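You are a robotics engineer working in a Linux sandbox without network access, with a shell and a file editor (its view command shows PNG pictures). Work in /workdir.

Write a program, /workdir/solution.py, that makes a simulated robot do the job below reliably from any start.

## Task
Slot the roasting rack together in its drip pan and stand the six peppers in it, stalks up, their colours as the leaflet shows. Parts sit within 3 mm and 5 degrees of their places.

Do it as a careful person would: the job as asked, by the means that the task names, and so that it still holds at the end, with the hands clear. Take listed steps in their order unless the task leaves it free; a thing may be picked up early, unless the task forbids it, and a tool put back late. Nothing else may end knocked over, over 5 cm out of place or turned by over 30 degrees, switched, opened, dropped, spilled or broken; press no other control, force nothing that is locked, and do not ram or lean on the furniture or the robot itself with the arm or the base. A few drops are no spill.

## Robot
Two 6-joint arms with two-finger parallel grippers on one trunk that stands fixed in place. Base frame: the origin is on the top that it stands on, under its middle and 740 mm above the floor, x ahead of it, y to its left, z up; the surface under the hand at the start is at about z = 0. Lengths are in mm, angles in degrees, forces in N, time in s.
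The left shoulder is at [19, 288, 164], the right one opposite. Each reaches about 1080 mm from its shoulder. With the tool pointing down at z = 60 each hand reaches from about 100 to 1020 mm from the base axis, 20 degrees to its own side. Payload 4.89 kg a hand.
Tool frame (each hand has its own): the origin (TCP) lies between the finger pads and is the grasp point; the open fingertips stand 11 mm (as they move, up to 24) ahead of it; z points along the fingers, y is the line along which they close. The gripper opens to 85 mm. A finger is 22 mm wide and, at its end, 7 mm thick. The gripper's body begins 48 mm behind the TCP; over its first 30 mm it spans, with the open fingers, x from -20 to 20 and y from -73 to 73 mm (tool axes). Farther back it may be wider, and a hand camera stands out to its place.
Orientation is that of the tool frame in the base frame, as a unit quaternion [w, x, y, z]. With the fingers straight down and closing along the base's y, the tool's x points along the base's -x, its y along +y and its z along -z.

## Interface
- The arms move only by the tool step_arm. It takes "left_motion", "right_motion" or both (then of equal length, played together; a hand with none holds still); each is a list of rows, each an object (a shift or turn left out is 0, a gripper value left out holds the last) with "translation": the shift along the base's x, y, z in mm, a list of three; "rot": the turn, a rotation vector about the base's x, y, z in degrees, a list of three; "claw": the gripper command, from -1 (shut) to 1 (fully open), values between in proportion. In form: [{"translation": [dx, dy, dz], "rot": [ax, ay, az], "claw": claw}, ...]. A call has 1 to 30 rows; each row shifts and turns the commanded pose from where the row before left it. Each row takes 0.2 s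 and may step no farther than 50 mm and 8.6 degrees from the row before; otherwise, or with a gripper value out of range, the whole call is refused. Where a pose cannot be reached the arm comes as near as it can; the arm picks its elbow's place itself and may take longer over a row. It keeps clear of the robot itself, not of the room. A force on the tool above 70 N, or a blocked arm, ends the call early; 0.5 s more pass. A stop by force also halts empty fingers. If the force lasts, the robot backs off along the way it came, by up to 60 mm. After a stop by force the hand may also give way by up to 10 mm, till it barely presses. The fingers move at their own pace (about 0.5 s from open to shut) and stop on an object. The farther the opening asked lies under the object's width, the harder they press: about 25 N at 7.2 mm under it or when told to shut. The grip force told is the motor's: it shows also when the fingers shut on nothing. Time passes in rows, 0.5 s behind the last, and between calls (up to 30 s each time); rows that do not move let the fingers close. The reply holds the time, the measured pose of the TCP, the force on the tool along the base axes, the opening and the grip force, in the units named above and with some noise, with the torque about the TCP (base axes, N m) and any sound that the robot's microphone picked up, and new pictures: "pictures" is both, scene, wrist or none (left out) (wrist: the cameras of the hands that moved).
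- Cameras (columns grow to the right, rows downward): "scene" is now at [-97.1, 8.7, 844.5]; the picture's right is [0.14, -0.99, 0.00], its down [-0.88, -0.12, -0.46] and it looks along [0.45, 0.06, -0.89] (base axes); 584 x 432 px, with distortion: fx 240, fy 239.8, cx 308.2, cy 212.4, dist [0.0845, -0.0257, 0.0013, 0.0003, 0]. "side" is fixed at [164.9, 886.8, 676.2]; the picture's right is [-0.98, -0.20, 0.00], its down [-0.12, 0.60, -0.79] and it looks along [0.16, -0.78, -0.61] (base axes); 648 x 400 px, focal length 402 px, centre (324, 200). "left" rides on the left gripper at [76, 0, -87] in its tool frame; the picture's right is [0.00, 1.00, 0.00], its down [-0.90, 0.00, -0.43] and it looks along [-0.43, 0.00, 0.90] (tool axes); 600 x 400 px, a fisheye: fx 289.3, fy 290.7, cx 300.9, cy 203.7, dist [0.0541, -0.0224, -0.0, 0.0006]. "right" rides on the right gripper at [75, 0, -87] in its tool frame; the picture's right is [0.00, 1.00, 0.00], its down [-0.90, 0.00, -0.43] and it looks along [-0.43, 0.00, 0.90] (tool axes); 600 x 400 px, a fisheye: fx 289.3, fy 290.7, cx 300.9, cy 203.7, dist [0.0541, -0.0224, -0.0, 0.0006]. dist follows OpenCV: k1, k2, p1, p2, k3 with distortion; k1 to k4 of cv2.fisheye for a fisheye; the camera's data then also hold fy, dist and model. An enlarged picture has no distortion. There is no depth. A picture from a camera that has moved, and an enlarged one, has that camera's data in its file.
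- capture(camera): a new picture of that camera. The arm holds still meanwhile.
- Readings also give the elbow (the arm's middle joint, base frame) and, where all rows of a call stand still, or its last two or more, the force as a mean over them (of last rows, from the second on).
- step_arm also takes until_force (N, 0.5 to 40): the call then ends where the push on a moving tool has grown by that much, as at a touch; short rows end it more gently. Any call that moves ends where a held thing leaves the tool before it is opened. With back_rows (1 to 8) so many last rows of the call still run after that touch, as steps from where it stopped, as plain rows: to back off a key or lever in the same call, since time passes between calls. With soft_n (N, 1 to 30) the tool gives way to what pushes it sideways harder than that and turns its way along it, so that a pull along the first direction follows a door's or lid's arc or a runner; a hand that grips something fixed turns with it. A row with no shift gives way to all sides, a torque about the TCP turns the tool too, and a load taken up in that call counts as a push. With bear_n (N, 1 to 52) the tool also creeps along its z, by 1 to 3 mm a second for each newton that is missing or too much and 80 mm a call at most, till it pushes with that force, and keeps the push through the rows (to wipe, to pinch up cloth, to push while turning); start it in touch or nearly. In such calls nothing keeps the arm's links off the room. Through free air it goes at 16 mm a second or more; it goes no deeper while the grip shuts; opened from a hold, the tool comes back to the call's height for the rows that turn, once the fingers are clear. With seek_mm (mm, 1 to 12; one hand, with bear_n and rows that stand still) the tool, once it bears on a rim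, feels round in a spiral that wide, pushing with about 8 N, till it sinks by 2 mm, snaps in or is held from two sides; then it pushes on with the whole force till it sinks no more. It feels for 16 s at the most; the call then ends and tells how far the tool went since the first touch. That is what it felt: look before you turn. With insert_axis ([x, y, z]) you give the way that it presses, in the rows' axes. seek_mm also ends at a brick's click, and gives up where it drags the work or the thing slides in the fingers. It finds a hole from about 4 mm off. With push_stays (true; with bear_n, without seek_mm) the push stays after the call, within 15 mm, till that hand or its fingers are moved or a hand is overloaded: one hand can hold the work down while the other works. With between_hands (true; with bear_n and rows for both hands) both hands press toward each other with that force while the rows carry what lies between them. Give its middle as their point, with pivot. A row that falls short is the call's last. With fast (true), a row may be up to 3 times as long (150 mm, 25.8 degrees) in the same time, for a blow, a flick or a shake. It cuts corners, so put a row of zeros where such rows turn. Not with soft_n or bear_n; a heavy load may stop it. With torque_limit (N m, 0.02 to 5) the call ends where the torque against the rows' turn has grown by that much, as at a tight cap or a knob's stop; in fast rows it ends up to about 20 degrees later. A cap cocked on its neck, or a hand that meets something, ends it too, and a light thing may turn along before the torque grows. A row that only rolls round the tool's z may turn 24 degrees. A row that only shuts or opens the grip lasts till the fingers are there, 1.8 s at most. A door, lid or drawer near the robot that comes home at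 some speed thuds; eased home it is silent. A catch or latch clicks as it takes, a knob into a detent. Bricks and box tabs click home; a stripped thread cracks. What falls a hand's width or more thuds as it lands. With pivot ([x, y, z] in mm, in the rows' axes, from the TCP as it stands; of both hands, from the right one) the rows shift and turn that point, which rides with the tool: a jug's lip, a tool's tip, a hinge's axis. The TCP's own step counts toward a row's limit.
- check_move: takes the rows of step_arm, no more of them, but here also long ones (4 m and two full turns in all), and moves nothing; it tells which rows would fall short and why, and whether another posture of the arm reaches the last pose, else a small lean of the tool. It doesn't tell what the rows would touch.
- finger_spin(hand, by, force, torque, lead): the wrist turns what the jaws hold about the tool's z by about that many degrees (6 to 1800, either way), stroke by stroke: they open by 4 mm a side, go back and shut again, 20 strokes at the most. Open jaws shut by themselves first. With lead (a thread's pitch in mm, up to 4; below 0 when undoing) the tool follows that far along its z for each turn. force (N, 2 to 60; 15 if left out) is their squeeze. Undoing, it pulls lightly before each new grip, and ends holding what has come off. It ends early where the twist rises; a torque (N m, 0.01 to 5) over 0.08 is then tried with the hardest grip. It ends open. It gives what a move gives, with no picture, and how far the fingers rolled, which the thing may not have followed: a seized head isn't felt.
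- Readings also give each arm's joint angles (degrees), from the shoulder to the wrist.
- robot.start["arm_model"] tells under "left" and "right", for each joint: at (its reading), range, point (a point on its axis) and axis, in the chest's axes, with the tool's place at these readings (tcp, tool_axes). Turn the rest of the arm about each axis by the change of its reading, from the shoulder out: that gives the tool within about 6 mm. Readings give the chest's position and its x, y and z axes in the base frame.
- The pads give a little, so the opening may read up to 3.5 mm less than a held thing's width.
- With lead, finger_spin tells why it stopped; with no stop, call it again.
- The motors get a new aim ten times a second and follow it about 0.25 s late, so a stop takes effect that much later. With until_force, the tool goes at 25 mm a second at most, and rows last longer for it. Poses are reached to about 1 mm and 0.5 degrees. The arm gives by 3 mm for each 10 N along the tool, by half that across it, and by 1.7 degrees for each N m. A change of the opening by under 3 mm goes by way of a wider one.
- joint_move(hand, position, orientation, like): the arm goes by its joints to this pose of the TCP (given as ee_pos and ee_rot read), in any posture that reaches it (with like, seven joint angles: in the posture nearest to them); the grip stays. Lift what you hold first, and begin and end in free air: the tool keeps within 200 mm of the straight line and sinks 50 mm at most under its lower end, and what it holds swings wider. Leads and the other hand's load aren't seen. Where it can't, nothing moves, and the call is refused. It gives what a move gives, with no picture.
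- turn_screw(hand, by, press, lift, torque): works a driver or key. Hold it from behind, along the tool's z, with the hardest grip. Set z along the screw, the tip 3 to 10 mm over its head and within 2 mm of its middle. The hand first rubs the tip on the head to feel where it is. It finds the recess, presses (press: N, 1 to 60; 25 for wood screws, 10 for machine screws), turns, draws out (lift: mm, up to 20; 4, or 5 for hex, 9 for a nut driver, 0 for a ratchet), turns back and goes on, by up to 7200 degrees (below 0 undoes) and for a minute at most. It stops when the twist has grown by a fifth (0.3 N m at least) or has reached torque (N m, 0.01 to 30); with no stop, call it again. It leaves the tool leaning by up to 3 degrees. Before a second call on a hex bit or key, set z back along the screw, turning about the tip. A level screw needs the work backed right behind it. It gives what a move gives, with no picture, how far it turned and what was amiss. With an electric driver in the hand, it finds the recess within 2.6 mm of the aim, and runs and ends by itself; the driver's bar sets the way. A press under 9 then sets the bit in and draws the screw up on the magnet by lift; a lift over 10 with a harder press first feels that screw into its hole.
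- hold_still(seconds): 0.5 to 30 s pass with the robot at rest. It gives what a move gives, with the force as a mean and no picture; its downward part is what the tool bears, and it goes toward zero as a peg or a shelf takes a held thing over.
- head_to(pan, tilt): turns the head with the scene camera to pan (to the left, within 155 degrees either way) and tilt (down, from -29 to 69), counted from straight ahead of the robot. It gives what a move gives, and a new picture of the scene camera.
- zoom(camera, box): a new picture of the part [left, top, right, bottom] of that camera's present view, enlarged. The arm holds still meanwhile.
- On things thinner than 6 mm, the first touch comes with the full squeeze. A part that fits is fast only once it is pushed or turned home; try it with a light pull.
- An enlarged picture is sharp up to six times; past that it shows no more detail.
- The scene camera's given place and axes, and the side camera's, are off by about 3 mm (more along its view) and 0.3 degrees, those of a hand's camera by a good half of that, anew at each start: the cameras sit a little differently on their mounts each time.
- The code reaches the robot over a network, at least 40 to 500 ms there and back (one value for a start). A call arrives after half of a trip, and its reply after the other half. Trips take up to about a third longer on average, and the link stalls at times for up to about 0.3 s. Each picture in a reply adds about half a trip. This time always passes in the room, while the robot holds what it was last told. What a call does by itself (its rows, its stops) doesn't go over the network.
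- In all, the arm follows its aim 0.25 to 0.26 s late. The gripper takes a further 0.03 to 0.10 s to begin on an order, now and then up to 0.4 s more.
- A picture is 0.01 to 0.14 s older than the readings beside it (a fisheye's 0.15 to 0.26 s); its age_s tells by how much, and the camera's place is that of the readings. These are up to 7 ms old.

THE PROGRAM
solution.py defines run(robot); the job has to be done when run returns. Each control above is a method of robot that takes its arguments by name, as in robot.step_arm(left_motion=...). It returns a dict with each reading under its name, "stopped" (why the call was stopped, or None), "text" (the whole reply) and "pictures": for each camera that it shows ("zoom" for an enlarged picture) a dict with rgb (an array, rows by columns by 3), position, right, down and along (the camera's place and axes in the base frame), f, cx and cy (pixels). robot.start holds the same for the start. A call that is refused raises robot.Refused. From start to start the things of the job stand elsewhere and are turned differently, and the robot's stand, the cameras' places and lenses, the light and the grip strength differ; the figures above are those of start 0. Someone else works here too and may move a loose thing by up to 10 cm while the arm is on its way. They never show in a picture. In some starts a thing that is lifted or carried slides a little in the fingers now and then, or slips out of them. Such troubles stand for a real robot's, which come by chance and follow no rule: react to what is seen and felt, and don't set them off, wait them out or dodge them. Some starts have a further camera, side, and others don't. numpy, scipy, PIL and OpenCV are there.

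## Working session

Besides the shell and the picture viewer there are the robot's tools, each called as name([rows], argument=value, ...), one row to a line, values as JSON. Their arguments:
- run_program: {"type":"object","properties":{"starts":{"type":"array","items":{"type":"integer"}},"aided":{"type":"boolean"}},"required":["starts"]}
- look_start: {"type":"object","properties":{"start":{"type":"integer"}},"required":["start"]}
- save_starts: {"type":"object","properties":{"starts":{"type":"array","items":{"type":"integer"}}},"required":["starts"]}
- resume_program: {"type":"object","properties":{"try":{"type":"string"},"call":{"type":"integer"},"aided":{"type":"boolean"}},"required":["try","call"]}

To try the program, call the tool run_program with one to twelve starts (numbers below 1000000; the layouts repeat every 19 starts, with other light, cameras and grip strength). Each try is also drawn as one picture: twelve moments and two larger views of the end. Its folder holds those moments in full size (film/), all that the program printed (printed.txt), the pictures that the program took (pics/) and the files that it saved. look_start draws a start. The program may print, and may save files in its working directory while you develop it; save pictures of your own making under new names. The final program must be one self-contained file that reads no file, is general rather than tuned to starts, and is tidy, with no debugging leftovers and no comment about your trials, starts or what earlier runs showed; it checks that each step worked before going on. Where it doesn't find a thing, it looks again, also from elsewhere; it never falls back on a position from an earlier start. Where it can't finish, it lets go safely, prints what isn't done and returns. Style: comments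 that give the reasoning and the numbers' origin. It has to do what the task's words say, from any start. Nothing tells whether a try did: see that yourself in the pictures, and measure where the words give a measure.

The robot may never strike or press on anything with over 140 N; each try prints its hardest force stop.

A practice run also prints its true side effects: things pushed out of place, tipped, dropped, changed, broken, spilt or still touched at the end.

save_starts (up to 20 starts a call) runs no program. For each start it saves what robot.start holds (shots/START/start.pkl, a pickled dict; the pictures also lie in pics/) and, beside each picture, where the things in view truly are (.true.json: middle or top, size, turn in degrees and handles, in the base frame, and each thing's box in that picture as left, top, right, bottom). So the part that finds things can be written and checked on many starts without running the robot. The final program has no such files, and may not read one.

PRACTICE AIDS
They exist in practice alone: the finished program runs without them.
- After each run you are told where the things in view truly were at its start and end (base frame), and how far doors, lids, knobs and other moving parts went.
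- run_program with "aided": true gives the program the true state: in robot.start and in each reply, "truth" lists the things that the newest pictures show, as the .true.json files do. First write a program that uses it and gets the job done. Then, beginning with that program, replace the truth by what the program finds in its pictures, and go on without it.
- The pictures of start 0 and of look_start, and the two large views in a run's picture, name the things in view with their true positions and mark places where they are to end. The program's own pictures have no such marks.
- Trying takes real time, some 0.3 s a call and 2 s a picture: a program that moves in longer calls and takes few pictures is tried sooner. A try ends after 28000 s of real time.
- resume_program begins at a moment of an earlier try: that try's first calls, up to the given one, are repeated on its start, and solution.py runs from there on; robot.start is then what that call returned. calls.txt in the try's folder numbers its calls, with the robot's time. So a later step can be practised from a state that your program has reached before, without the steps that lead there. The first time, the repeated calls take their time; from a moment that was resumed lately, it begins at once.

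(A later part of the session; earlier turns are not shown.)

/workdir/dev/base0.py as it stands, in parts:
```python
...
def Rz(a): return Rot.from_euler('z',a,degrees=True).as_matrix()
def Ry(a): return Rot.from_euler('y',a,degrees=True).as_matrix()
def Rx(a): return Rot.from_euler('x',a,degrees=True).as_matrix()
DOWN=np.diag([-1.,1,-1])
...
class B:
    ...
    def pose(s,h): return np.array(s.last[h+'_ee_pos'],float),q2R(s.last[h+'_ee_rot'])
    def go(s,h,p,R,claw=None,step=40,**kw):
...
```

```bash
cd /workdir; cat > dev/mont.py <<'EOF'
import cv2,numpy as np
def mont(ims,cols,out,labels=None,scale=1.0):
    ims=[cv2.resize(i,None,fx=scale,fy=scale,interpolation=cv2.INTER_AREA if scale<1 else cv2.INTER_CUBIC) if scale!=1 else i.copy() for i in ims]
    h=max(i.shape[0] for i in ims);w=max(i.shape[1] for i in ims)
    rows=(len(ims)+cols-1)//cols
    M=np.zeros((rows*h,cols*w,3),np.uint8)
    for k,i in enumerate(ims):
        i=np.ascontiguousarray(i)
        if labels: cv2.putText(i,str(labels[k]),(4,14),0,0.5,(255,255,0),1)
        M[k//cols*h:k//cols*h+i.shape[0],k%cols*w:k%cols*w+i.shape[1]]=i
    cv2.imwrite(out,M[...,::-1])
EOF
python3 -c "
import pickle,sys
sys.path.insert(0,'dev')
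from mont import *
L=pickle.load(open('runs/003_start0/log.pkl','rb'))
for i,l in enumerate(L): print(i,l['tag'],l['box'],l['pic']['f'],l['pic']['cx'],l['pic']['cy'],l['pic']['along'],l['read']['text'][-60:] if l['box'] else '')
mont([l['pic']['rgb'] for l in L[:9]],3,'pics/m1.png',list(range(9)))
mont([l['pic']['rgb'] for l in L[9:]],3,'pics/m2.png',list(range(9,22)))
print(L[1]['read'].keys()); print(L[1]['read']['truth'][:2] if isinstance(L[1]['read']['truth'],list) else L[1]['read']['truth'])
"
```

```text
0 pan_a None 289.3 300.9 203.7 [ 0.1727 -0.0048 -0.9849] 
1 pan_a [120, 70, 480, 310] 395.9 301.8 325.2 [ 0.1727 -0.0048 -0.9849] 1.37 times; it has an f, cx and cy of its own
2 pan_a [130, 90, 250, 170] 1163.8 807.2 635.4 [ 0.1727 -0.0048 -0.9849] 4.02 times; it has an f, cx and cy of its own
3 pan_a [350, 90, 470, 170] 1169.8 -200.9 636.4 [ 0.1727 -0.0048 -0.9849] 4.04 times; it has an f, cx and cy of its own
4 pan_b None 289.3 300.9 203.7 [-0.0015  0.4218 -0.9067] 
5 pan_b [120, 40, 480, 280] 379.4 301.9 378.3 [-0.0014  0.4218 -0.9067] 1.31 times; it has an f, cx and cy of its own
6 pan_c None 289.3 300.9 203.7 [-0.0036 -0.4264 -0.9045] 
7 pan_c [120, 40, 480, 280] 379.4 301.9 378.3 [-0.0036 -0.4265 -0.9045] 1.31 times; it has an f, cx and cy of its own
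8 plate_a None 289.3 300.9 203.7 [ 0.0897 -0.0026 -0.996 ] 
9 plate_a [130, 80, 470, 307] 430.9 301.8 319.6 [ 0.0896 -0.0026 -0.996 ] 1.49 times; it has an f, cx and cy of its own
10 rail_a None 289.3 300.9 203.7 [ 0.4861 -0.035  -0.8732] 
11 rail_a [130, 80, 470, 307] 430.9 301.8 319.6 [ 0.4861 -0.035  -0.8732] 1.49 times; it has an f, cx and cy of its own
12 rail_b None 289.3 300.9 203.7 [ 0.459   0.1167 -0.8808] 
13 rail_b [130, 60, 470, 287] 420.6 301.8 357.2 [ 0.4591  0.1166 -0.8808] 1.45 times; it has an f, cx and cy of its own
14 pep_a None 289.3 300.9 203.7 [ 8.92e-02 -8.00e-04 -9.96e-01] 
15 pep_a [130, 80, 470, 307] 430.9 301.8 319.6 [ 8.92e-02 -8.00e-04 -9.96e-01] 1.49 times; it has an f, cx and cy of its own
16 end_a None 289.3 300.9 203.7 [ 0.0041 -0.8188 -0.5741] 
17 end_a [170, 110, 430, 283] 608.5 302.1 317.2 [ 0.0041 -0.8188 -0.5741] 2.10 times; it has an f, cx and cy of its own
18 end_b None 289.3 300.9 203.7 [ 0.4221 -0.0033 -0.9065] 
19 end_b [170, 90, 430, 263] 598.8 302.1 364.8 [ 0.4221 -0.0033 -0.9065] 2.07 times; it has an f, cx and cy of its own
dict_keys(['stopped', 'text', '1.37 times; it has an f, cx and cy of its own', 'truth'])
[{'name': 'drip pan', 'centre': [341.0, 107.0, 13.0], 'size': [250.0, 170.0, 25.0], 'yaw': -89.0, 'tilt': 0, 'foot_top_z': [0.0, 25.0]}, {'name': 'rack end', 'centre': [340.0, -60.0, 51.0], 'size': [136.0, 4.0, 82.0], 'yaw': 0.0, 'tilt': 0, 'foot_top_z': [10.0, 92.0]}]
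```

View /workdir/pics/m1.png

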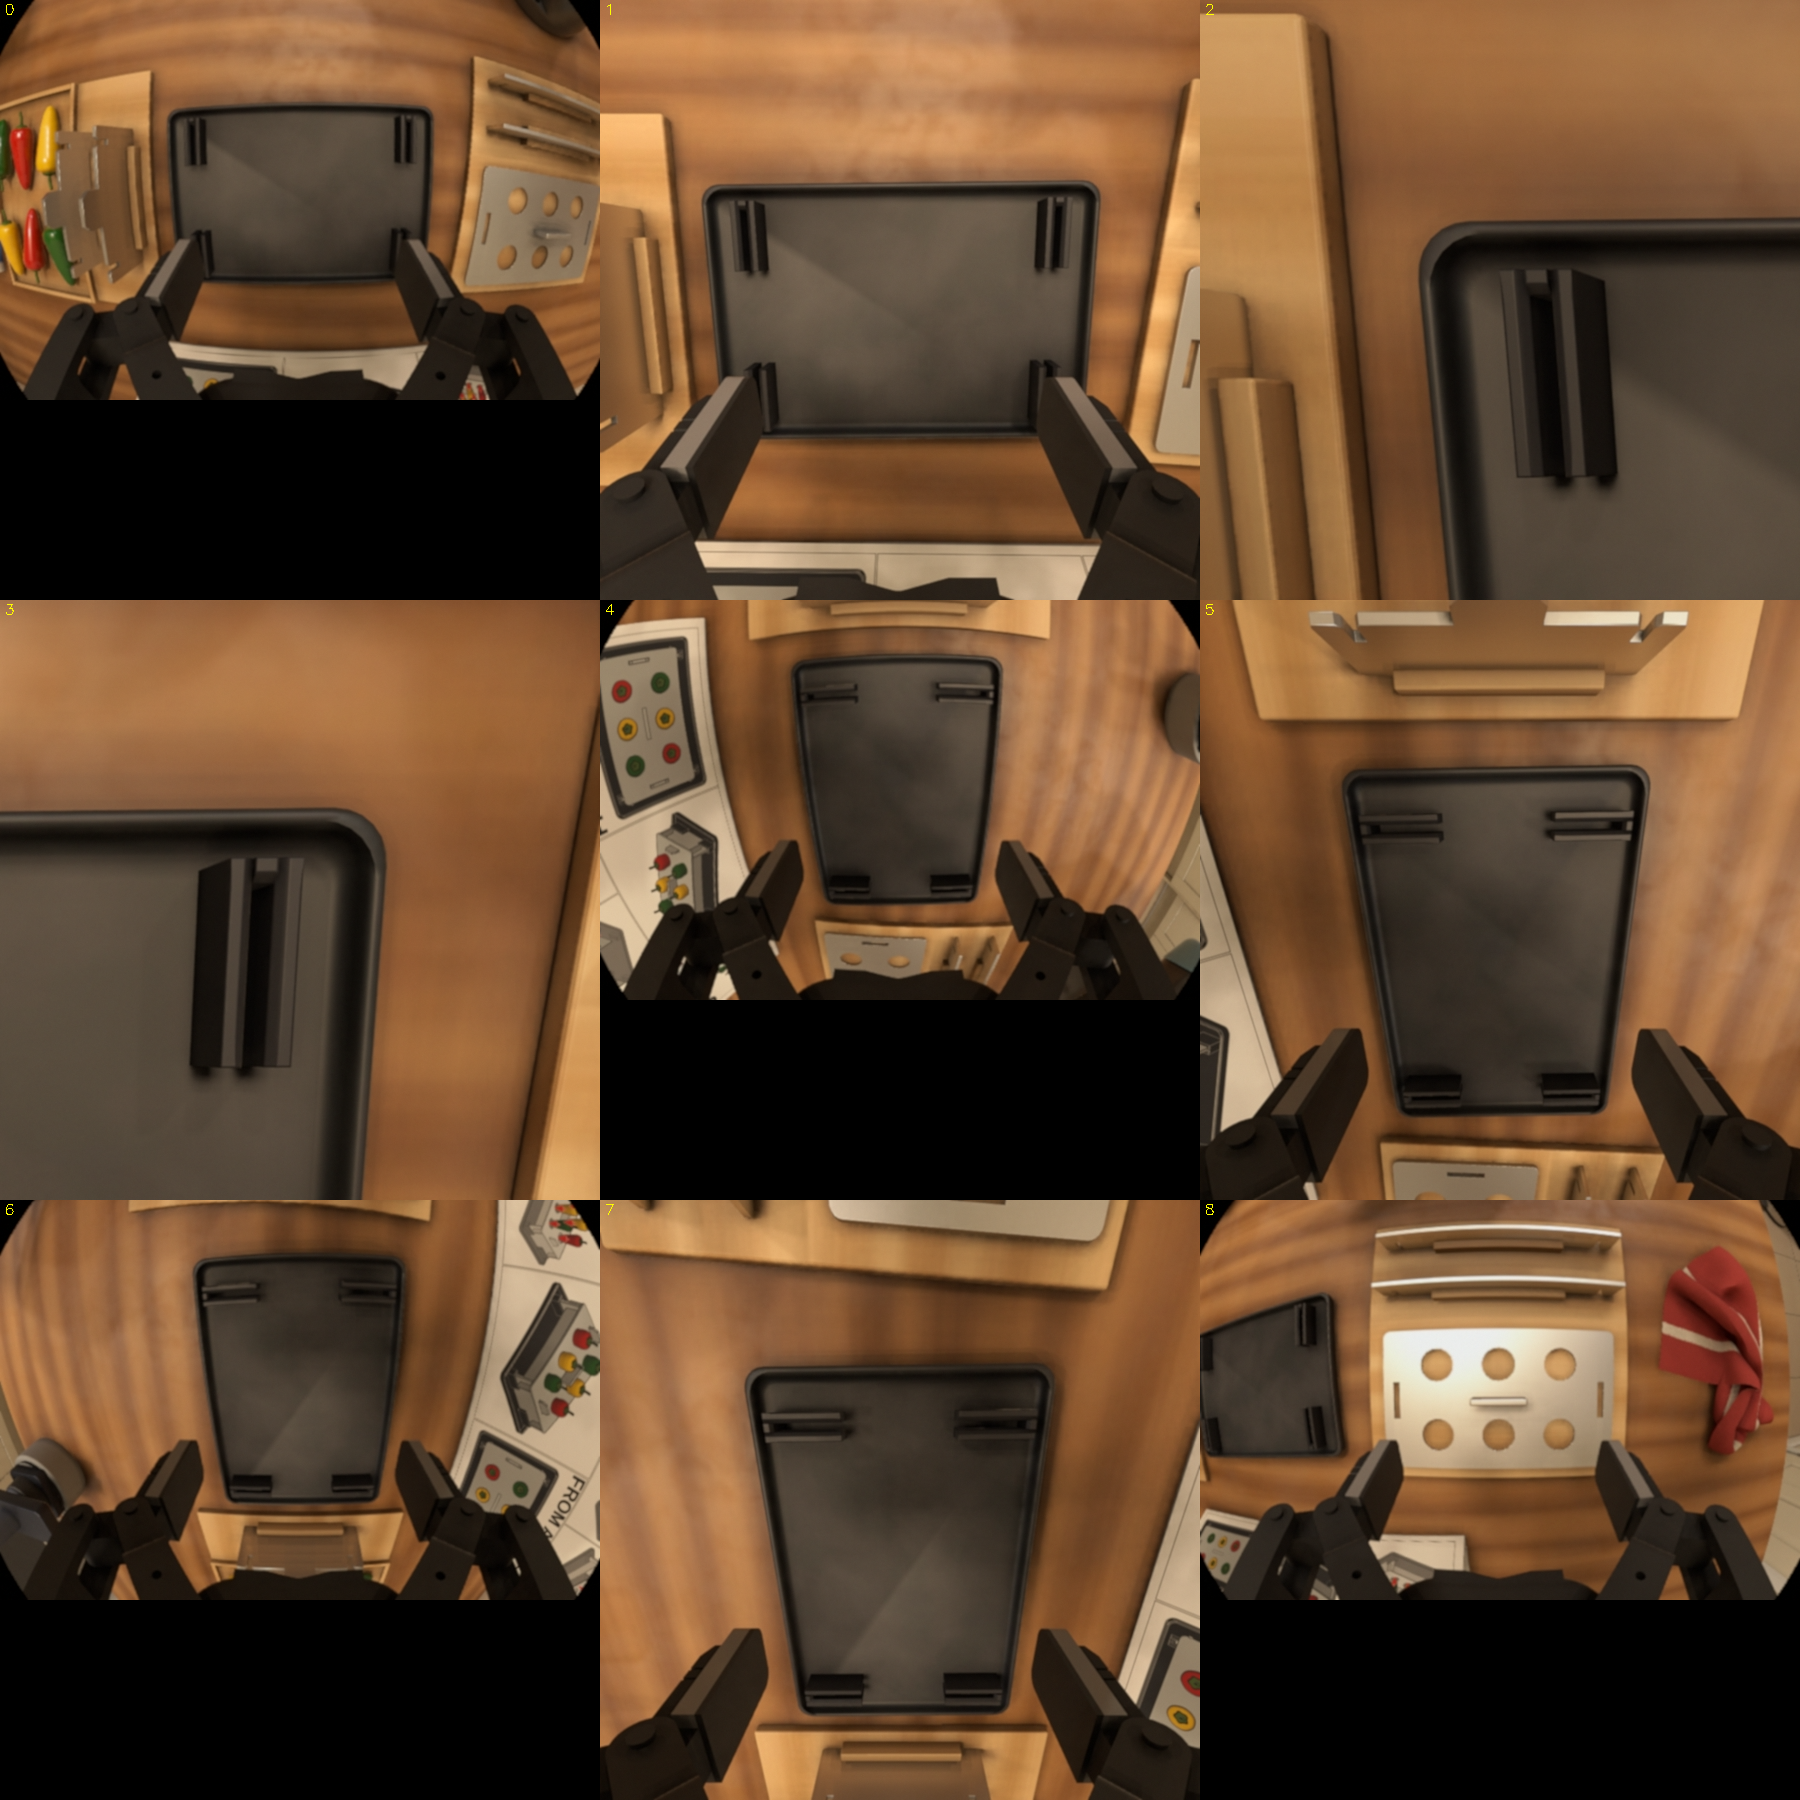

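View /workdir/pics/m2.png

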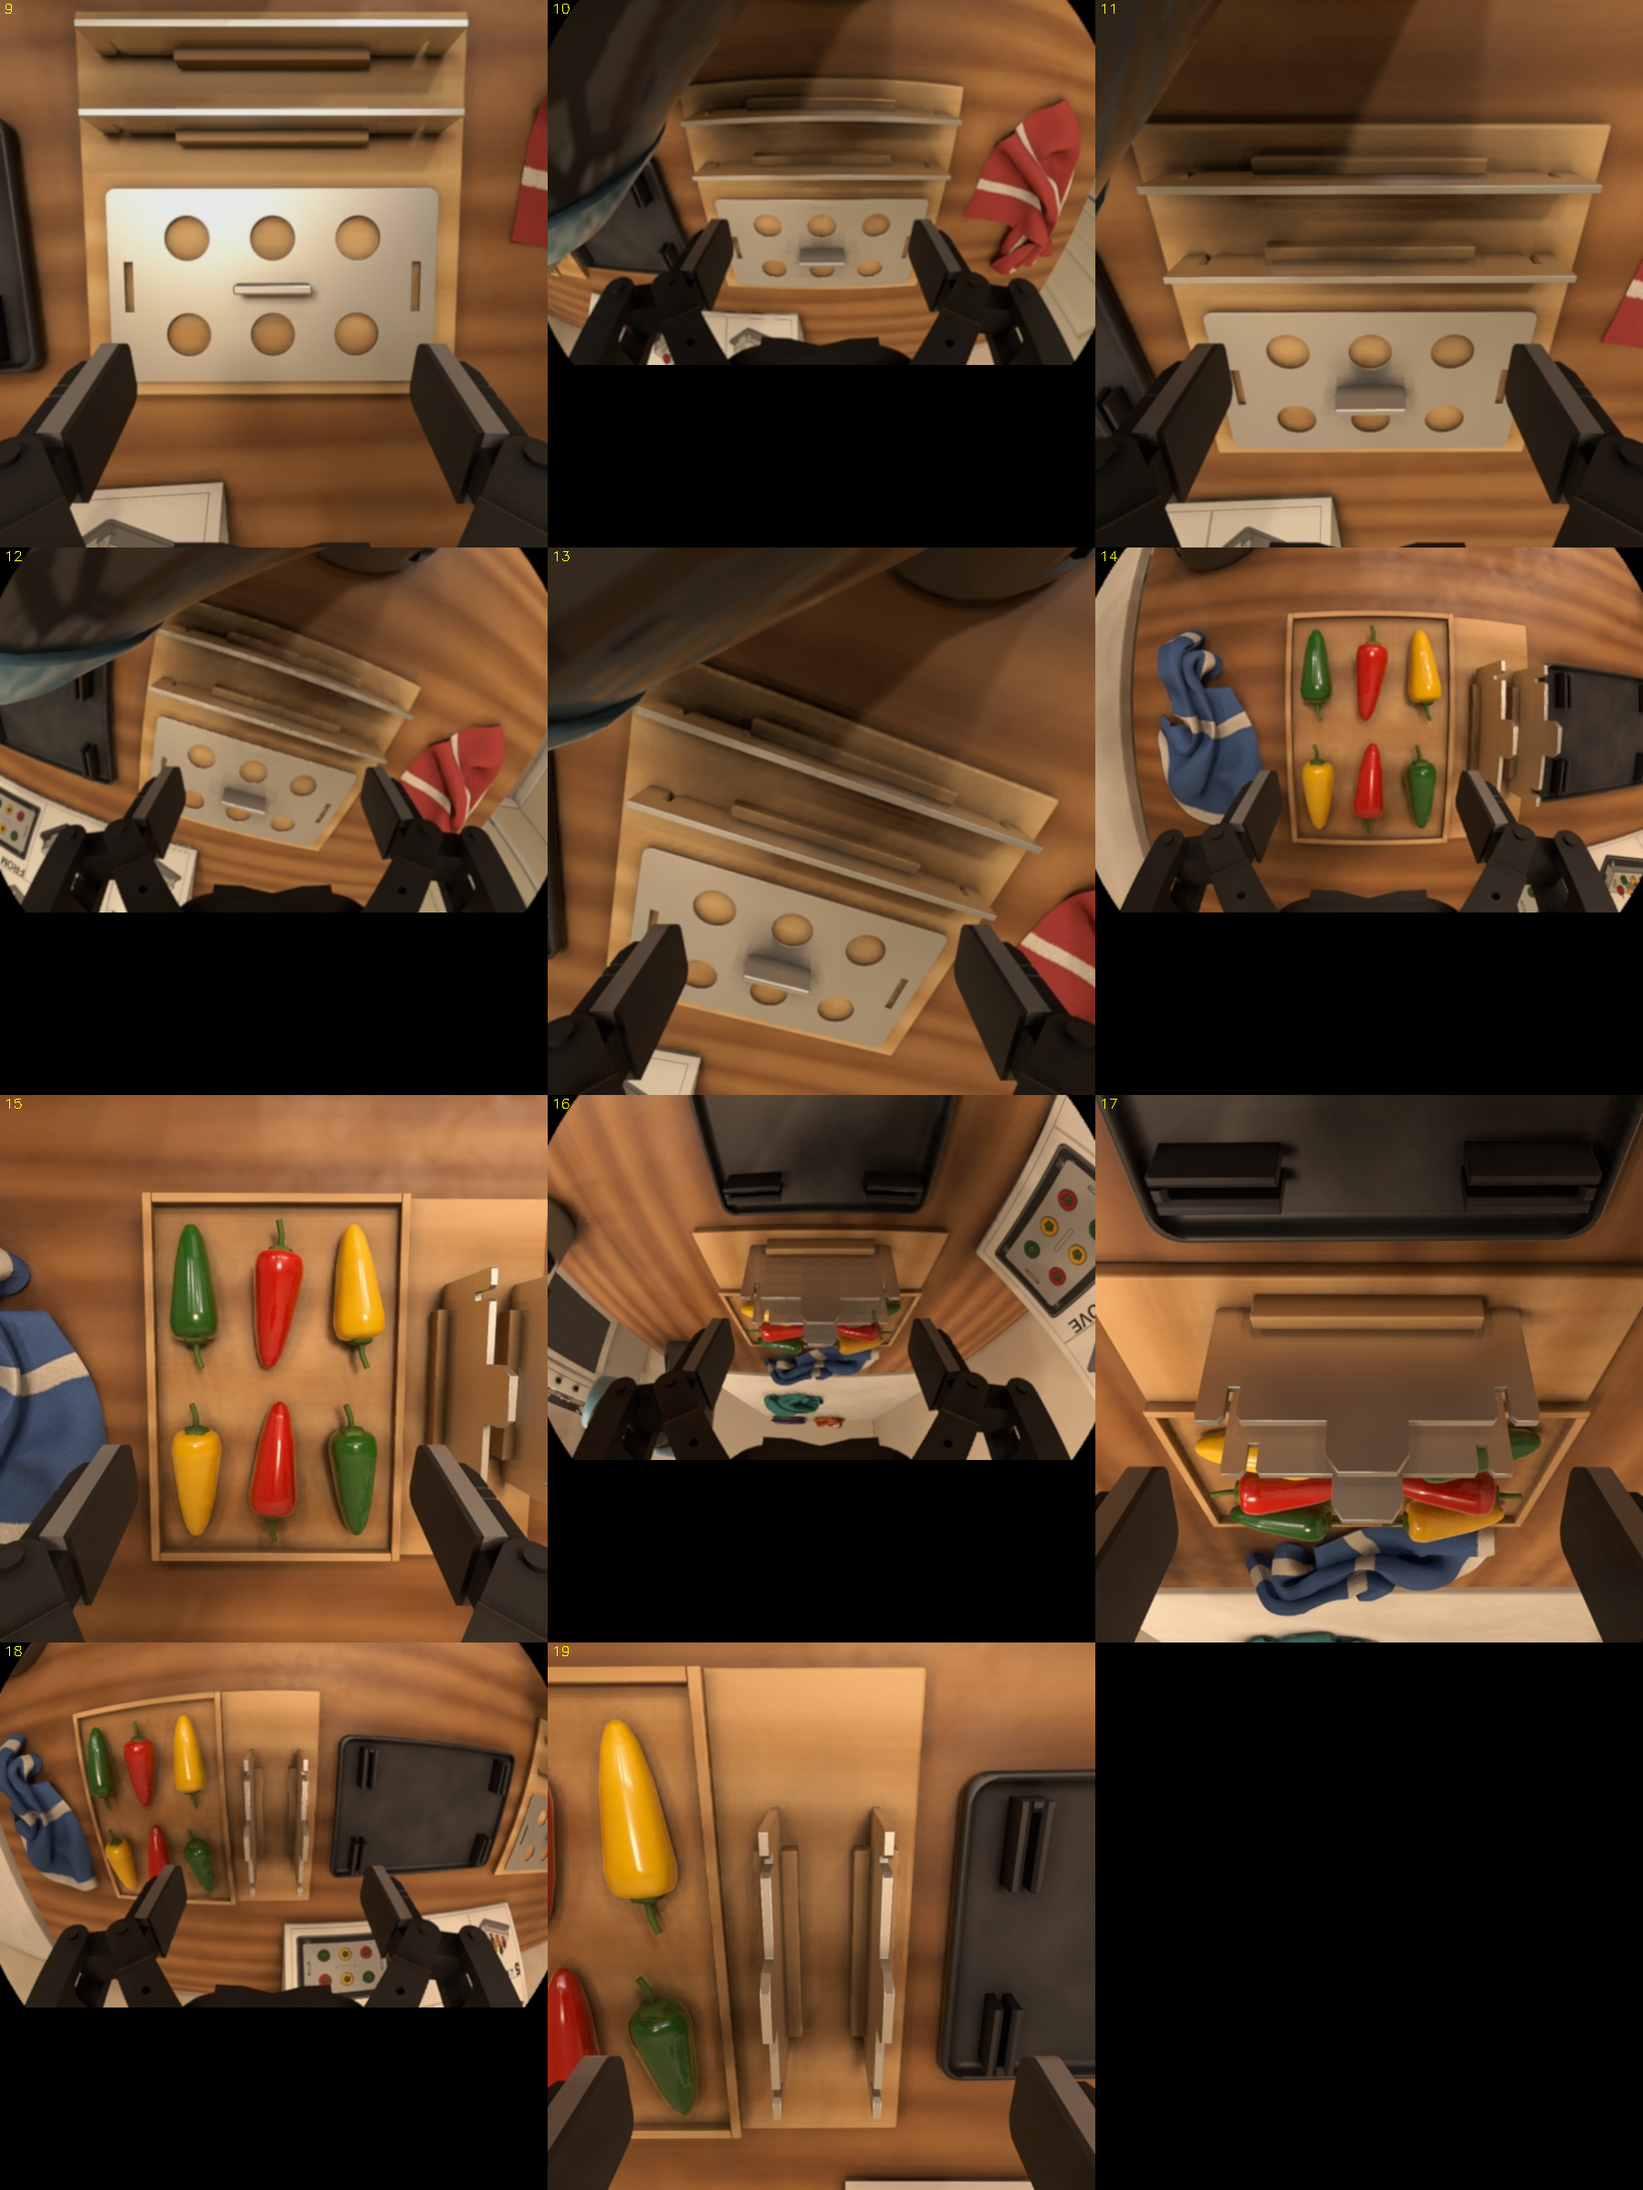

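```bash
cd /workdir; cat > dev/rect.py <<'EOF'
import numpy as np,cv2
def project(pic,P):
    d=np.asarray(P,float)-pic['position']
    x,y,z=d@pic['right'],d@pic['down'],d@pic['along']
    m=pic.get('model')
    if m=='fisheye':
        r=np.hypot(x,y);th=np.arctan2(r,z);k=pic['dist'];t2=th*th
        s=th*(1+t2*(k[0]+t2*(k[1]+t2*(k[2]+t2*k[3]))))/np.maximum(r,1e-9);a,b=x*s,y*s
    else:
        a,b=x/z,y/z
        if m=='radial':
            k=pic['dist'];r2=a*a+b*b;s=1+r2*(k[0]+r2*(k[1]+r2*k[4]))
            a,b=a*s+2*k[2]*a*b+k[3]*(r2+2*a*a),b*s+k[2]*(r2+2*b*b)+2*k[3]*a*b
    return np.stack([pic['cx']+pic['f']*a,pic['cy']+pic.get('fy',pic['f'])*b],-1)
def rect(pic,o,ex,ey,ur,vr,s=6,grid=10,gain=1.0,off=-0.5):
    u=np.arange(ur[0],ur[1],1/s);v=np.arange(vr[1],vr[0],-1/s)
    P=np.array(o,float)+u[None,:,None]*np.array(ex,float)+v[:,None,None]*np.array(ey,float)
    uv=(project(pic,P)+off).astype(np.float32)
    im=cv2.remap(pic['rgb'],uv[...,0],uv[...,1],cv2.INTER_CUBIC)
    if gain!=1: im=np.clip(255*(im/255.)**(1/gain),0,255).astype(np.uint8)
    if grid:
        for g in range(int(np.ceil(ur[0]/grid))*grid,int(ur[1]),grid):
            x=int(round((g-ur[0])*s)); im[::6,x]=(0,255,255); cv2.putText(im,str(g),(x+1,10),0,0.35,(0,255,0))
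        for g in range(int(np.ceil(vr[0]/grid+1e-6))*grid,int(vr[1]),grid):
            y=int(round((vr[1]-g)*s)); im[y,::6]=(0,255,255); cv2.putText(im,str(g),(0,y-1),0,0.35,(0,255,0))
    return im
EOF
python3 -c "
import pickle,sys
sys.path.insert(0,'dev')
from mont import *;from rect import *;from base0 import Rz
L=pickle.load(open('runs/003_start0/log.pkl','rb'))
P=[l['pic'] for l in L]
R=Rz(-94)
a=rect(P[17],[340,-58,10],[1,0,0],[0,0,1],(-75,75),(-5,90),6)
b=rect(P[9],[378,395,13],R[:,0],R[:,1],(-115,35),(-70,45),6)
R=Rz(-89)
c=rect(P[2],[341,107,25],R[:,0],R[:,1],(70,135),(-90,-20),9,5,1.8)
d=rect(P[3],[341,107,25],R[:,0],R[:,1],(-135,-70),(-90,-20),9,5,1.8)
mont([a,b,c,d],2,'pics/m1.png')
"
```

```text
(no output)
```

View /workdir/pics/m1.png

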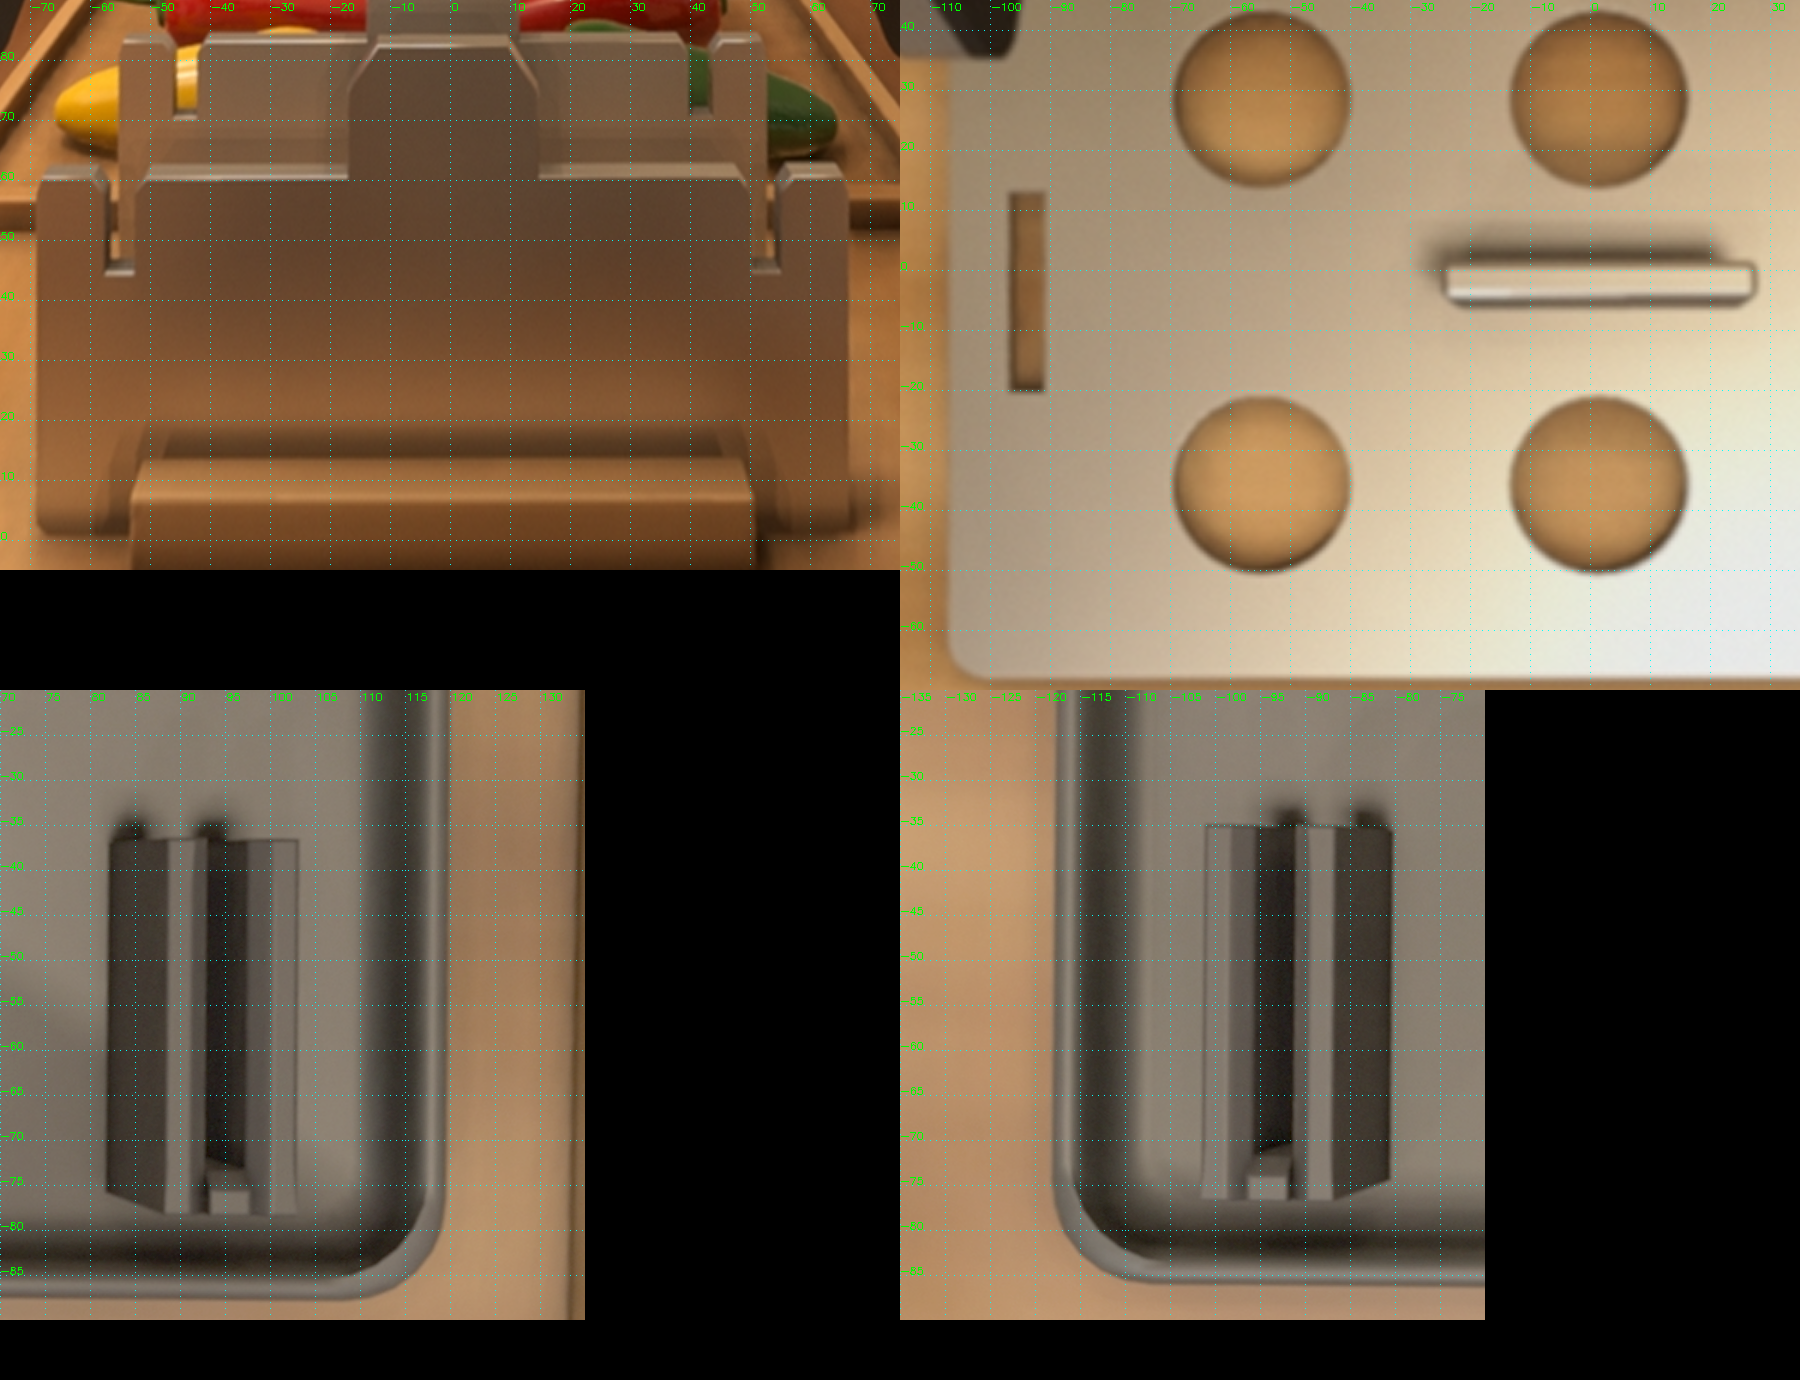

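```bash
cd /workdir; cat dev/base0.py > solution.py; cat >> solution.py <<'EOF'
def run(robot):
    b=B(robot)
    def chk(h,path,tag):
        p0,R0=b.pose(h); rows=[]
        for p,R in path:
            rows.append({'translation':list(np.array(p,float)-p0),'rot':list(Rot.from_matrix(R@R0.T).as_rotvec(degrees=True))}); p0,R0=np.array(p,float),R
        try:
            r=robot.check_move(**{h+'_motion':rows}); print(tag,'|',r['text'].replace('\n',' / ')[:420])
        except robot.Refused as e: print(tag,'REFUSED',e)
        return r
    b.go('left',[400,450,250],DOWN)
    for x in (188,235):
      for yaw in (86,-94):
        for a in (-45,-25,0,25,45):
            R=Rz(yaw)@Ry(a)@DOWN
            r=chk('left',[([400,464,150],R),([x,464,150],R),([x,464,32],R)],f'L {x} yaw {yaw} tilt {a} z={R[:,2].round(2)}')
    print(r.keys())
    b.go('left',[300,700,300],DOWN)
    R=Rz(86)@DOWN
    chk('right',[([400,0,250],R),([300,464,150],R),([188,464,150],R),([188,464,32],R)],'R')
    chk('right',[([400,0,250],R),([300,186,150],R),([96,186,150],R),([96,186,80],R)],'R')
    chk('right',[([400,0,250],R),([300,186,150],R),([60,100,150],R),([60,100,80],R)],'R')
EOF
```

```text
(no output)
```

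run_program(starts=[2], aided=true)

```text
start 2: the program ran to its end; ended at 6 s after 25 calls; force stops 0; side effects: none; picture: runs/004_start2/film.png
truly, at the start (base frame, mm): drip pan middle [295.0, 162.0, 13.0], turned -96.0 degrees; rack end middle [290.0, -10.0, 51.0], turned 0.0 degrees; rack rail middle [188.0, 464.0, 26.0], turned -94.0 degrees; rack end middle [290.0, -57.0, 51.0], turned 0.0 degrees; rack rail middle [235.0, 461.0, 26.0], turned -94.0 degrees; holed plate middle [337.0, 455.0, 24.0], turned -94.0 degrees; red pepper middle [348.0, -173.0, 24.0], turned -4.0 degrees; yellow pepper middle [232.0, -120.0, 24.0], turned 4.0 degrees; green pepper middle [232.0, -226.0, 24.0], turned 3.0 degrees; green pepper middle [348.0, -120.0, 24.0], turned -175.0 degrees; yellow pepper middle [348.0, -226.0, 24.0], turned 178.0 degrees; red pepper middle [232.0, -173.0, 24.0], turned 174.0 degrees; roasting rack leaflet middle [548.0, 223.0, 133.0], turned -90.0 degrees; rack board middle [287.0, 458.0, 11.0], turned -94.0 degrees; blue dish cloth middle [281.0, -372.0, 19.0]
truly, at the end (base frame, mm): drip pan middle [295.0, 162.0, 13.0], turned -96.0 degrees; rack end middle [290.0, -10.0, 51.0], turned 0.0 degrees; rack rail middle [188.0, 464.0, 26.0], turned -94.0 degrees; rack end middle [290.0, -57.0, 51.0], turned 0.0 degrees; rack rail middle [235.0, 461.0, 26.0], turned -94.0 degrees; holed plate middle [337.0, 455.0, 24.0], turned -94.0 degrees; red pepper middle [348.0, -173.0, 24.0], turned -4.0 degrees; yellow pepper middle [232.0, -120.0, 24.0], turned 4.0 degrees; green pepper middle [232.0, -226.0, 24.0], turned 3.0 degrees; green pepper middle [348.0, -120.0, 24.0], turned -175.0 degrees; yellow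 pepper middle [348.0, -226.0, 24.0], turned 178.0 degrees; red pepper middle [232.0, -173.0, 24.0], turned 174.0 degrees; red napkin middle [301.0, 710.0, 13.0]; rack board middle [287.0, 458.0, 11.0], turned -94.0 degrees; blue dish cloth middle [281.0, -372.0, 19.0]
rt by 116.0 mm and 0.0 degrees; no clear posture reaches the last pose from here; it does with the tool turned by [1.0, 15.0, 0.0] degrees about the base axes)
L 235 yaw 86 tilt 25 z=[-0.03 -0.42 -0.91] | left hand would fall short: row 2, 3 (row 2: the arm would meet the robot's body; short by 22.0 mm and 0.0 degrees; no clear posture reaches the last pose from here; it does with the tool turned by [-10.0, 10.0, -4.0] degrees about the base axes)
L 235 yaw 86 tilt 45 z=[-0.05 -0.71 -0.71] | left hand would fall short: row 2, 3 (row 2: the arm would meet the robot's body; short by 35.0 mm and 0.0 degrees; no clear posture reaches the last pose from here; it does with the tool turned by [-15.0, 1.0, 0.0] degrees about the base axes)
L 235 yaw -94 tilt -45 z=[-0.05 -0.71 -0.71] | left hand would fall short: row 2, 3 (row 2: the arm would meet the robot's body; short by 38.0 mm and 0.0 degrees; another posture of the arm reaches the last pose)
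L 235 yaw -94 tilt -25 z=[-0.03 -0.42 -0.91] | left hand would fall short: row 2, 3 (row 2: the arm would meet the robot's body; short by 25.0 mm and 0.0 degrees; no clear posture reaches the last pose from here; it does with the tool turned by [1.0, 14.0, -6.0] degrees about the base axes)
L 235 yaw -94 tilt 0 z=[ 0.  0. -1.] | left hand would fall short: row 2, 3 (row 2: the arm would meet the robot's body; short by 5.0 mm and 0.0 degrees; no clear posture reaches the last pose from here; it does with the tool turned by [1.0, 15.0, 0.0] degrees about the base axes)
L 235 yaw -94 tilt 25 z=[ 0.03  0.42 -0.91] | left hand would fall short: row 3 (row 3: the arm would meet the robot's body; short by 96.0 mm and 0.0 degrees; no clear posture reaches the last pose from here; it does with the tool turned by [11.0, 9.0, 5.0] degrees about the base axes)
L 235 yaw -94 tilt 45 z=[ 0.05  0.71 -0.71] | left hand would fall short: row 3 (row 3: the arm would meet the robot's body; short by 118.0 mm and 0.0 degrees; no clear posture reaches the last pose from here; it does with the tool turned by [-10.0, 8.0, 7.0] degrees about the base axes)
dict_keys(['stopped', 'text', 'left hand would fall short', 'truth', 'pictures'])
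left err [ 0.6 -0.2 -1. ] [0.34 0.   0.  ] [-70.5, -20.6, 0.0, 113.7, 93.6, 90.1, -70.5]
R | right hand would fall short: row 2, 3, 4 (row 2: the arm would meet the other arm; short by 172.0 mm and 0.0 degrees; no clear posture reaches the last pose from here)
R | every row is in reach
R | every row is in reach
```

```bash
cd /workdir; cut -c1-330 runs/004_start2/printed.txt | sed 's/left hand would fall short//; s/the arm would meet//; s/degrees about the base axes//; s/reaches the last pose//; s/ and 0.0 degrees//' | head -13
```

```text
left err [ 0.8 -0.7  0. ] [-0.34 -0.23  0.  ] [-28.2, -24.0, 0.0, 122.9, 98.8, 89.7, -28.2]
L 188 yaw 86 tilt -45 z=[ 0.05  0.71 -0.71] | : row 2, 3 (row 2:  the robot's body; short by 44.0 mm; no clear posture  from here)
L 188 yaw 86 tilt -25 z=[ 0.03  0.42 -0.91] | : row 2, 3 (row 2:  the robot's body; short by 40.0 mm; no clear posture  from here)
L 188 yaw 86 tilt 0 z=[ 0.  0. -1.] | : row 2, 3 (row 2:  the robot's body; short by 49.0 mm; no clear posture  from here)
L 188 yaw 86 tilt 25 z=[-0.03 -0.42 -0.91] | : row 2, 3 (row 2:  the robot's body; short by 69.0 mm; no clear posture  from here)
L 188 yaw 86 tilt 45 z=[-0.05 -0.71 -0.71] | : row 2, 3 (row 2:  the robot's body; short by 83.0 mm; no clear posture  from here; it does with the tool turned by [1.0, 21.0, -21.0] )
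L 188 yaw -94 tilt -45 z=[-0.05 -0.71 -0.71] | : row 2, 3 (row 2:  the robot's body; short by 84.0 mm; no clear posture  from here; it does with the tool turned by [1.0, 21.0, -21.0] )
L 188 yaw -94 tilt -25 z=[-0.03 -0.42 -0.91] | : row 2, 3 (row 2:  the robot's body; short by 72.0 mm; no clear posture  from here)
L 188 yaw -94 tilt 0 z=[ 0.  0. -1.] | : row 2, 3 (row 2:  the robot's body; short by 52.0 mm; no clear posture  from here)
L 188 yaw -94 tilt 25 z=[ 0.03  0.42 -0.91] | : row 2, 3 (row 2:  the robot's body; short by 33.0 mm; no clear posture  from here)
L 188 yaw -94 tilt 45 z=[ 0.05  0.71 -0.71] | : row 2, 3 (row 2:  the robot's body; short by 50.0 mm; no clear posture  from here)
L 235 yaw 86 tilt -45 z=[ 0.05  0.71 -0.71] | : row 3 (row 3:  the robot's body; short by 117.0 mm; no clear posture  from here; it does with the tool turned by [-10.0, 8.0, 8.0] )
L 235 yaw 86 tilt -25 z=[ 0.03  0.42 -0.91] | : row 3 (row 3:  the robot's body; short by 92.0 mm; no clear posture  from here; it does with the tool turned by [11.0, 9.0, 4.0] )
```

```bash
cd /workdir; cat > dev/kin0.py <<'EOF'
MIR=np.diag([1.,-1,1]); BASE=np.array([60.,-420,164]); UP=np.array([0.,0,1])
def fk(h,q):
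    a=np.radians(q); u=np.array([np.cos(a[0]),np.sin(a[0]),0]); n=np.array([-u[1],u[0],0])
    el=BASE+7*n+425*(u*np.sin(a[1])+UP*np.cos(a[1])); w1=el+392*(u*np.sin(a[1]+a[2])+UP*np.cos(a[1]+a[2]))
    f=a[1]+a[2]-a[3]; w=u*np.cos(f)-UP*np.sin(f); v=UP*np.cos(f)+u*np.sin(f)
    c=w1+127*n+100*w; z=-v*np.sin(a[4])+n*np.cos(a[4])
    x=-w*np.cos(a[5])-np.cross(z,w)*np.sin(a[5]); R=np.stack([x,np.cross(z,x),z],1); p=c+242*z
    return (MIR@p,MIR@R@MIR) if h=='left' else (p,R)
def R2q(R): x,y,z,w=Rot.from_matrix(R).as_quat(); return [w,x,y,z]
def jm(b,h,q):
    p,R=fk(h,q)
    b.last=b.r.joint_move(hand=h,position=list(p),orientation=R2q(R),like=[q[0],q[1],0,*q[2:]])
    print('jm',h,q,b.last[h+'_joint angles'],b.last['stopped'],b.last['time_s'])
def chk(b,h,path,tag):
    p0,R0=b.pose(h); rows=[]
    for p,R in path:
        rows.append({'translation':list(np.array(p,float)-p0),'rot':list(Rot.from_matrix(R@R0.T).as_rotvec(degrees=True))}); p0,R0=np.array(p,float),R
    try: t=b.r.check_move(**{h+'_motion':rows})['text']
    except b.r.Refused as e: t='REFUSED '+str(e)
    return t
def code(t):
    if 'every row' in t: return 'OK'
    if 'another posture' in t: return 'ap'
    if 'other arm' in t: return 'oa'
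    if 'body' in t: return '..'
    return '??'
EOF
cat dev/base0.py dev/kin0.py > solution.py; cat >> solution.py <<'EOF'
def run(robot):
    b=B(robot)
    for h in('left','right'):
        q=np.delete(b.last[h+'_joint angles'],2); print(fk(h,q)[0],b.pose(h)[0], np.abs(fk(h,q)[1]-b.pose(h)[1]).max())
    b.go('left',[400,450,250],DOWN)
    tilts=(-80,-65,-50,-35,-20,0,20,35,50,65,80)
    print('tilt (+: tool points to +y)',tilts)
    for x in (186,235):
      for yaw in (90,-90):
        for y in (370,415,460,505,550):
            o=[]
            for a in tilts:
                R=Rx(a)@Rz(yaw)@DOWN
                o.append(code(chk(b,'left',[([400,y,150],R),([x,y,35],R)],'')))
            print('L',x,y,yaw,*o)
    b.go('right',[400,0,250],DOWN)
    tilts=(-20,0,15,30,45,60)
    for pan in (-30,-90,-135,-165,0,45,90,135):
        try: jm(b,'left',[pan,-20,60,40,90,0])
        except robot.Refused as e: print(pan,'refused',e); continue
        for x in (186,235):
          for yaw in (90,-90):
            o=[]
            for a in tilts:
                R=Rx(a)@Rz(yaw)@DOWN
                t=chk(b,'right',[([300,460,150],R),([x,460,120],R),([x,460,35],R)],'')
                o.append(code(t))
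            print('R pan',pan,x,yaw,*o)
EOF
```

```text
(no output)
```

run_program(starts=[2])

```text
start 2: the program ran to its end; ended at 52 s after 422 calls; force stops 0; side effects: none; picture: runs/005_start2/film.png
truly, at the start (base frame, mm): drip pan middle [295.0, 162.0, 13.0], turned -96.0 degrees; rack end middle [290.0, -10.0, 51.0], turned 0.0 degrees; rack rail middle [188.0, 464.0, 26.0], turned -94.0 degrees; rack end middle [290.0, -57.0, 51.0], turned 0.0 degrees; rack rail middle [235.0, 461.0, 26.0], turned -94.0 degrees; holed plate middle [337.0, 455.0, 24.0], turned -94.0 degrees; red pepper middle [348.0, -173.0, 24.0], turned -4.0 degrees; yellow pepper middle [232.0, -120.0, 24.0], turned 4.0 degrees; green pepper middle [232.0, -226.0, 24.0], turned 3.0 degrees; green pepper middle [348.0, -120.0, 24.0], turned -175.0 degrees; yellow pepper middle [348.0, -226.0, 24.0], turned 178.0 degrees; red pepper middle [232.0, -173.0, 24.0], turned 174.0 degrees; roasting rack leaflet middle [548.0, 223.0, 133.0], turned -90.0 degrees; rack board middle [287.0, 458.0, 11.0], turned -94.0 degrees; blue dish cloth middle [281.0, -372.0, 19.0]
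truly, at the end (base frame, mm): drip pan middle [295.0, 162.0, 13.0], turned -96.0 degrees; rack end middle [290.0, -10.0, 51.0], turned 0.0 degrees; rack rail middle [188.0, 464.0, 26.0], turned -94.0 degrees; rack end middle [290.0, -57.0, 51.0], turned 0.0 degrees; rack rail middle [235.0, 461.0, 26.0], turned -94.0 degrees; holed plate middle [337.0, 455.0, 24.0], turned -94.0 degrees; red pepper middle [348.0, -173.0, 24.0], turned -4.0 degrees; yellow pepper middle [232.0, -120.0, 24.0], turned 4.0 degrees; green pepper middle [232.0, -226.0, 24.0], turned 3.0 degrees; green pepper middle [348.0, -120.0, 24.0], turned -175.0 degrees; yellow pepper middle [348.0, -226.0, 24.0], turned 178.0 degrees; red pepper middle [232.0, -173.0, 24.0], turned 174.0 degrees; pepper board middle [290.0, -125.0, 12.0], turned -90.0 degrees; roasting rack leaflet middle [548.0, 223.0, 133.0], turned -90.0 degrees
0 -90 ?? ?? .. .. .. .. .. .. .. .. ..
L 186 505 -90 ?? ?? ap ap .. .. .. .. .. .. ..
L 186 550 -90 ?? ?? ap ap ap .. .. .. .. .. ..
L 235 370 90 .. .. .. .. .. .. .. .. OK OK ap
L 235 415 90 OK .. .. .. .. .. ap ap .. OK ap
L 235 460 90 OK OK .. .. .. .. .. .. .. .. ..
L 235 505 90 OK OK OK OK .. .. ap ap ap .. ..
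L 235 550 90 OK OK OK OK OK .. ap ap .. ap ap
L 235 370 -90 .. .. .. .. .. .. .. .. OK OK OK
L 235 415 -90 ap OK .. .. .. .. ap ap .. OK OK
L 235 460 -90 ?? OK OK .. .. .. .. .. .. .. ..
L 235 505 -90 ?? ?? OK OK OK .. ap ap ap .. ..
L 235 550 -90 ?? ?? OK OK OK .. ap .. .. ap ap
right err [ 0.7 -0.1  0.6] [0. 0. 0.] [36.6, 5.8, 0.0, 98.0, 103.9, 90.0, 36.6]
jm left [-30, -20, 60, 40, 90, 0] [-30.3, -20.3, 0.0, 60.3, 40.4, 89.8, -0.4] None 23.5
R pan -30 186 90 ?? ?? oa oa oa oa
R pan -30 186 -90 ?? ?? oa oa oa oa
R pan -30 235 90 ?? ?? oa oa oa oa
R pan -30 235 -90 ?? ?? oa oa oa oa
jm left [-90, -20, 60, 40, 90, 0] [-90.0, -19.9, 0.0, 59.9, 39.8, 90.0, 0.2] None 27.2
R pan -90 186 90 oa oa oa oa oa oa
R pan -90 186 -90 oa oa oa oa oa oa
R pan -90 235 90 oa oa oa oa oa oa
R pan -90 235 -90 oa oa oa oa oa oa
jm left [-135, -20, 60, 40, 90, 0] [-135.0, -19.9, 0.0, 60.0, 39.9, 90.0, 0.0] None 30.6
R pan -135 186 90 oa oa oa oa oa oa
R pan -135 186 -90 oa oa oa oa oa oa
R pan -135 235 90 oa oa oa oa oa oa
R pan -135 235 -90 oa oa oa oa oa oa
jm left [-165, -20, 60, 40, 90, 0] [-165.1, -20.0, 0.0, 60.0, 39.9, 89.9, -0.2] None 33.7
R pan -165 186 90 ?? ?? oa oa oa oa
R pan -165 186 -90 ?? ?? oa oa oa oa
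R pan -165 235 90 ?? ap .. .. .. ..
R pan -165 235 -90 ?? ap .. .. .. ..
jm left [0, -20, 60, 40, 90, 0] [0.2, -19.9, 0.0, 59.9, 40.0, 90.1, 0.4] None 39.7
R pan 0 186 90 ?? ?? oa oa oa oa
R pan 0 186 -90 ?? ?? oa oa oa oa
R pan 0 235 90 ?? ap .. .. .. ..
R pan 0 235 -90 ?? ap .. .. .. ..
jm left [45, -20, 60, 40, 90, 0] [45.3, -19.8, 0.0, 59.9, 39.9, 90.1, 0.3] None 43.2
R pan 45 186 90 ?? ?? oa oa oa oa
R pan 45 186 -90 ?? ?? oa oa oa oa
R pan 45 235 90 ?? ap .. .. .. ..
R pan 45 235 -90 ?? ap .. .. .. ..
jm left [90, -20, 60, 40, 90, 0] [90.3, -19.9, 0.0, 60.0, 40.1, 90.3, 0.3] None 46.6
R pan 90 186 90 ?? ?? oa oa oa oa
R pan 90 186 -90 ?? ?? oa oa oa oa
R pan 90 235 90 ?? ap .. .. .. ..
R pan 90 235 -90 ?? ap .. .. .. ..
jm left [135, -20, 60, 40, 90, 0] [135.3, -20.0, 0.0, 60.0, 40.1, 90.3, 0.2] None 50.0
R pan 135 186 90 ?? ?? oa oa oa oa
R pan 135 186 -90 ?? ?? oa oa oa oa
R pan 135 235 90 ?? ap .. .. .. ..
R pan 135 235 -90 ?? ap .. .. .. ..
```

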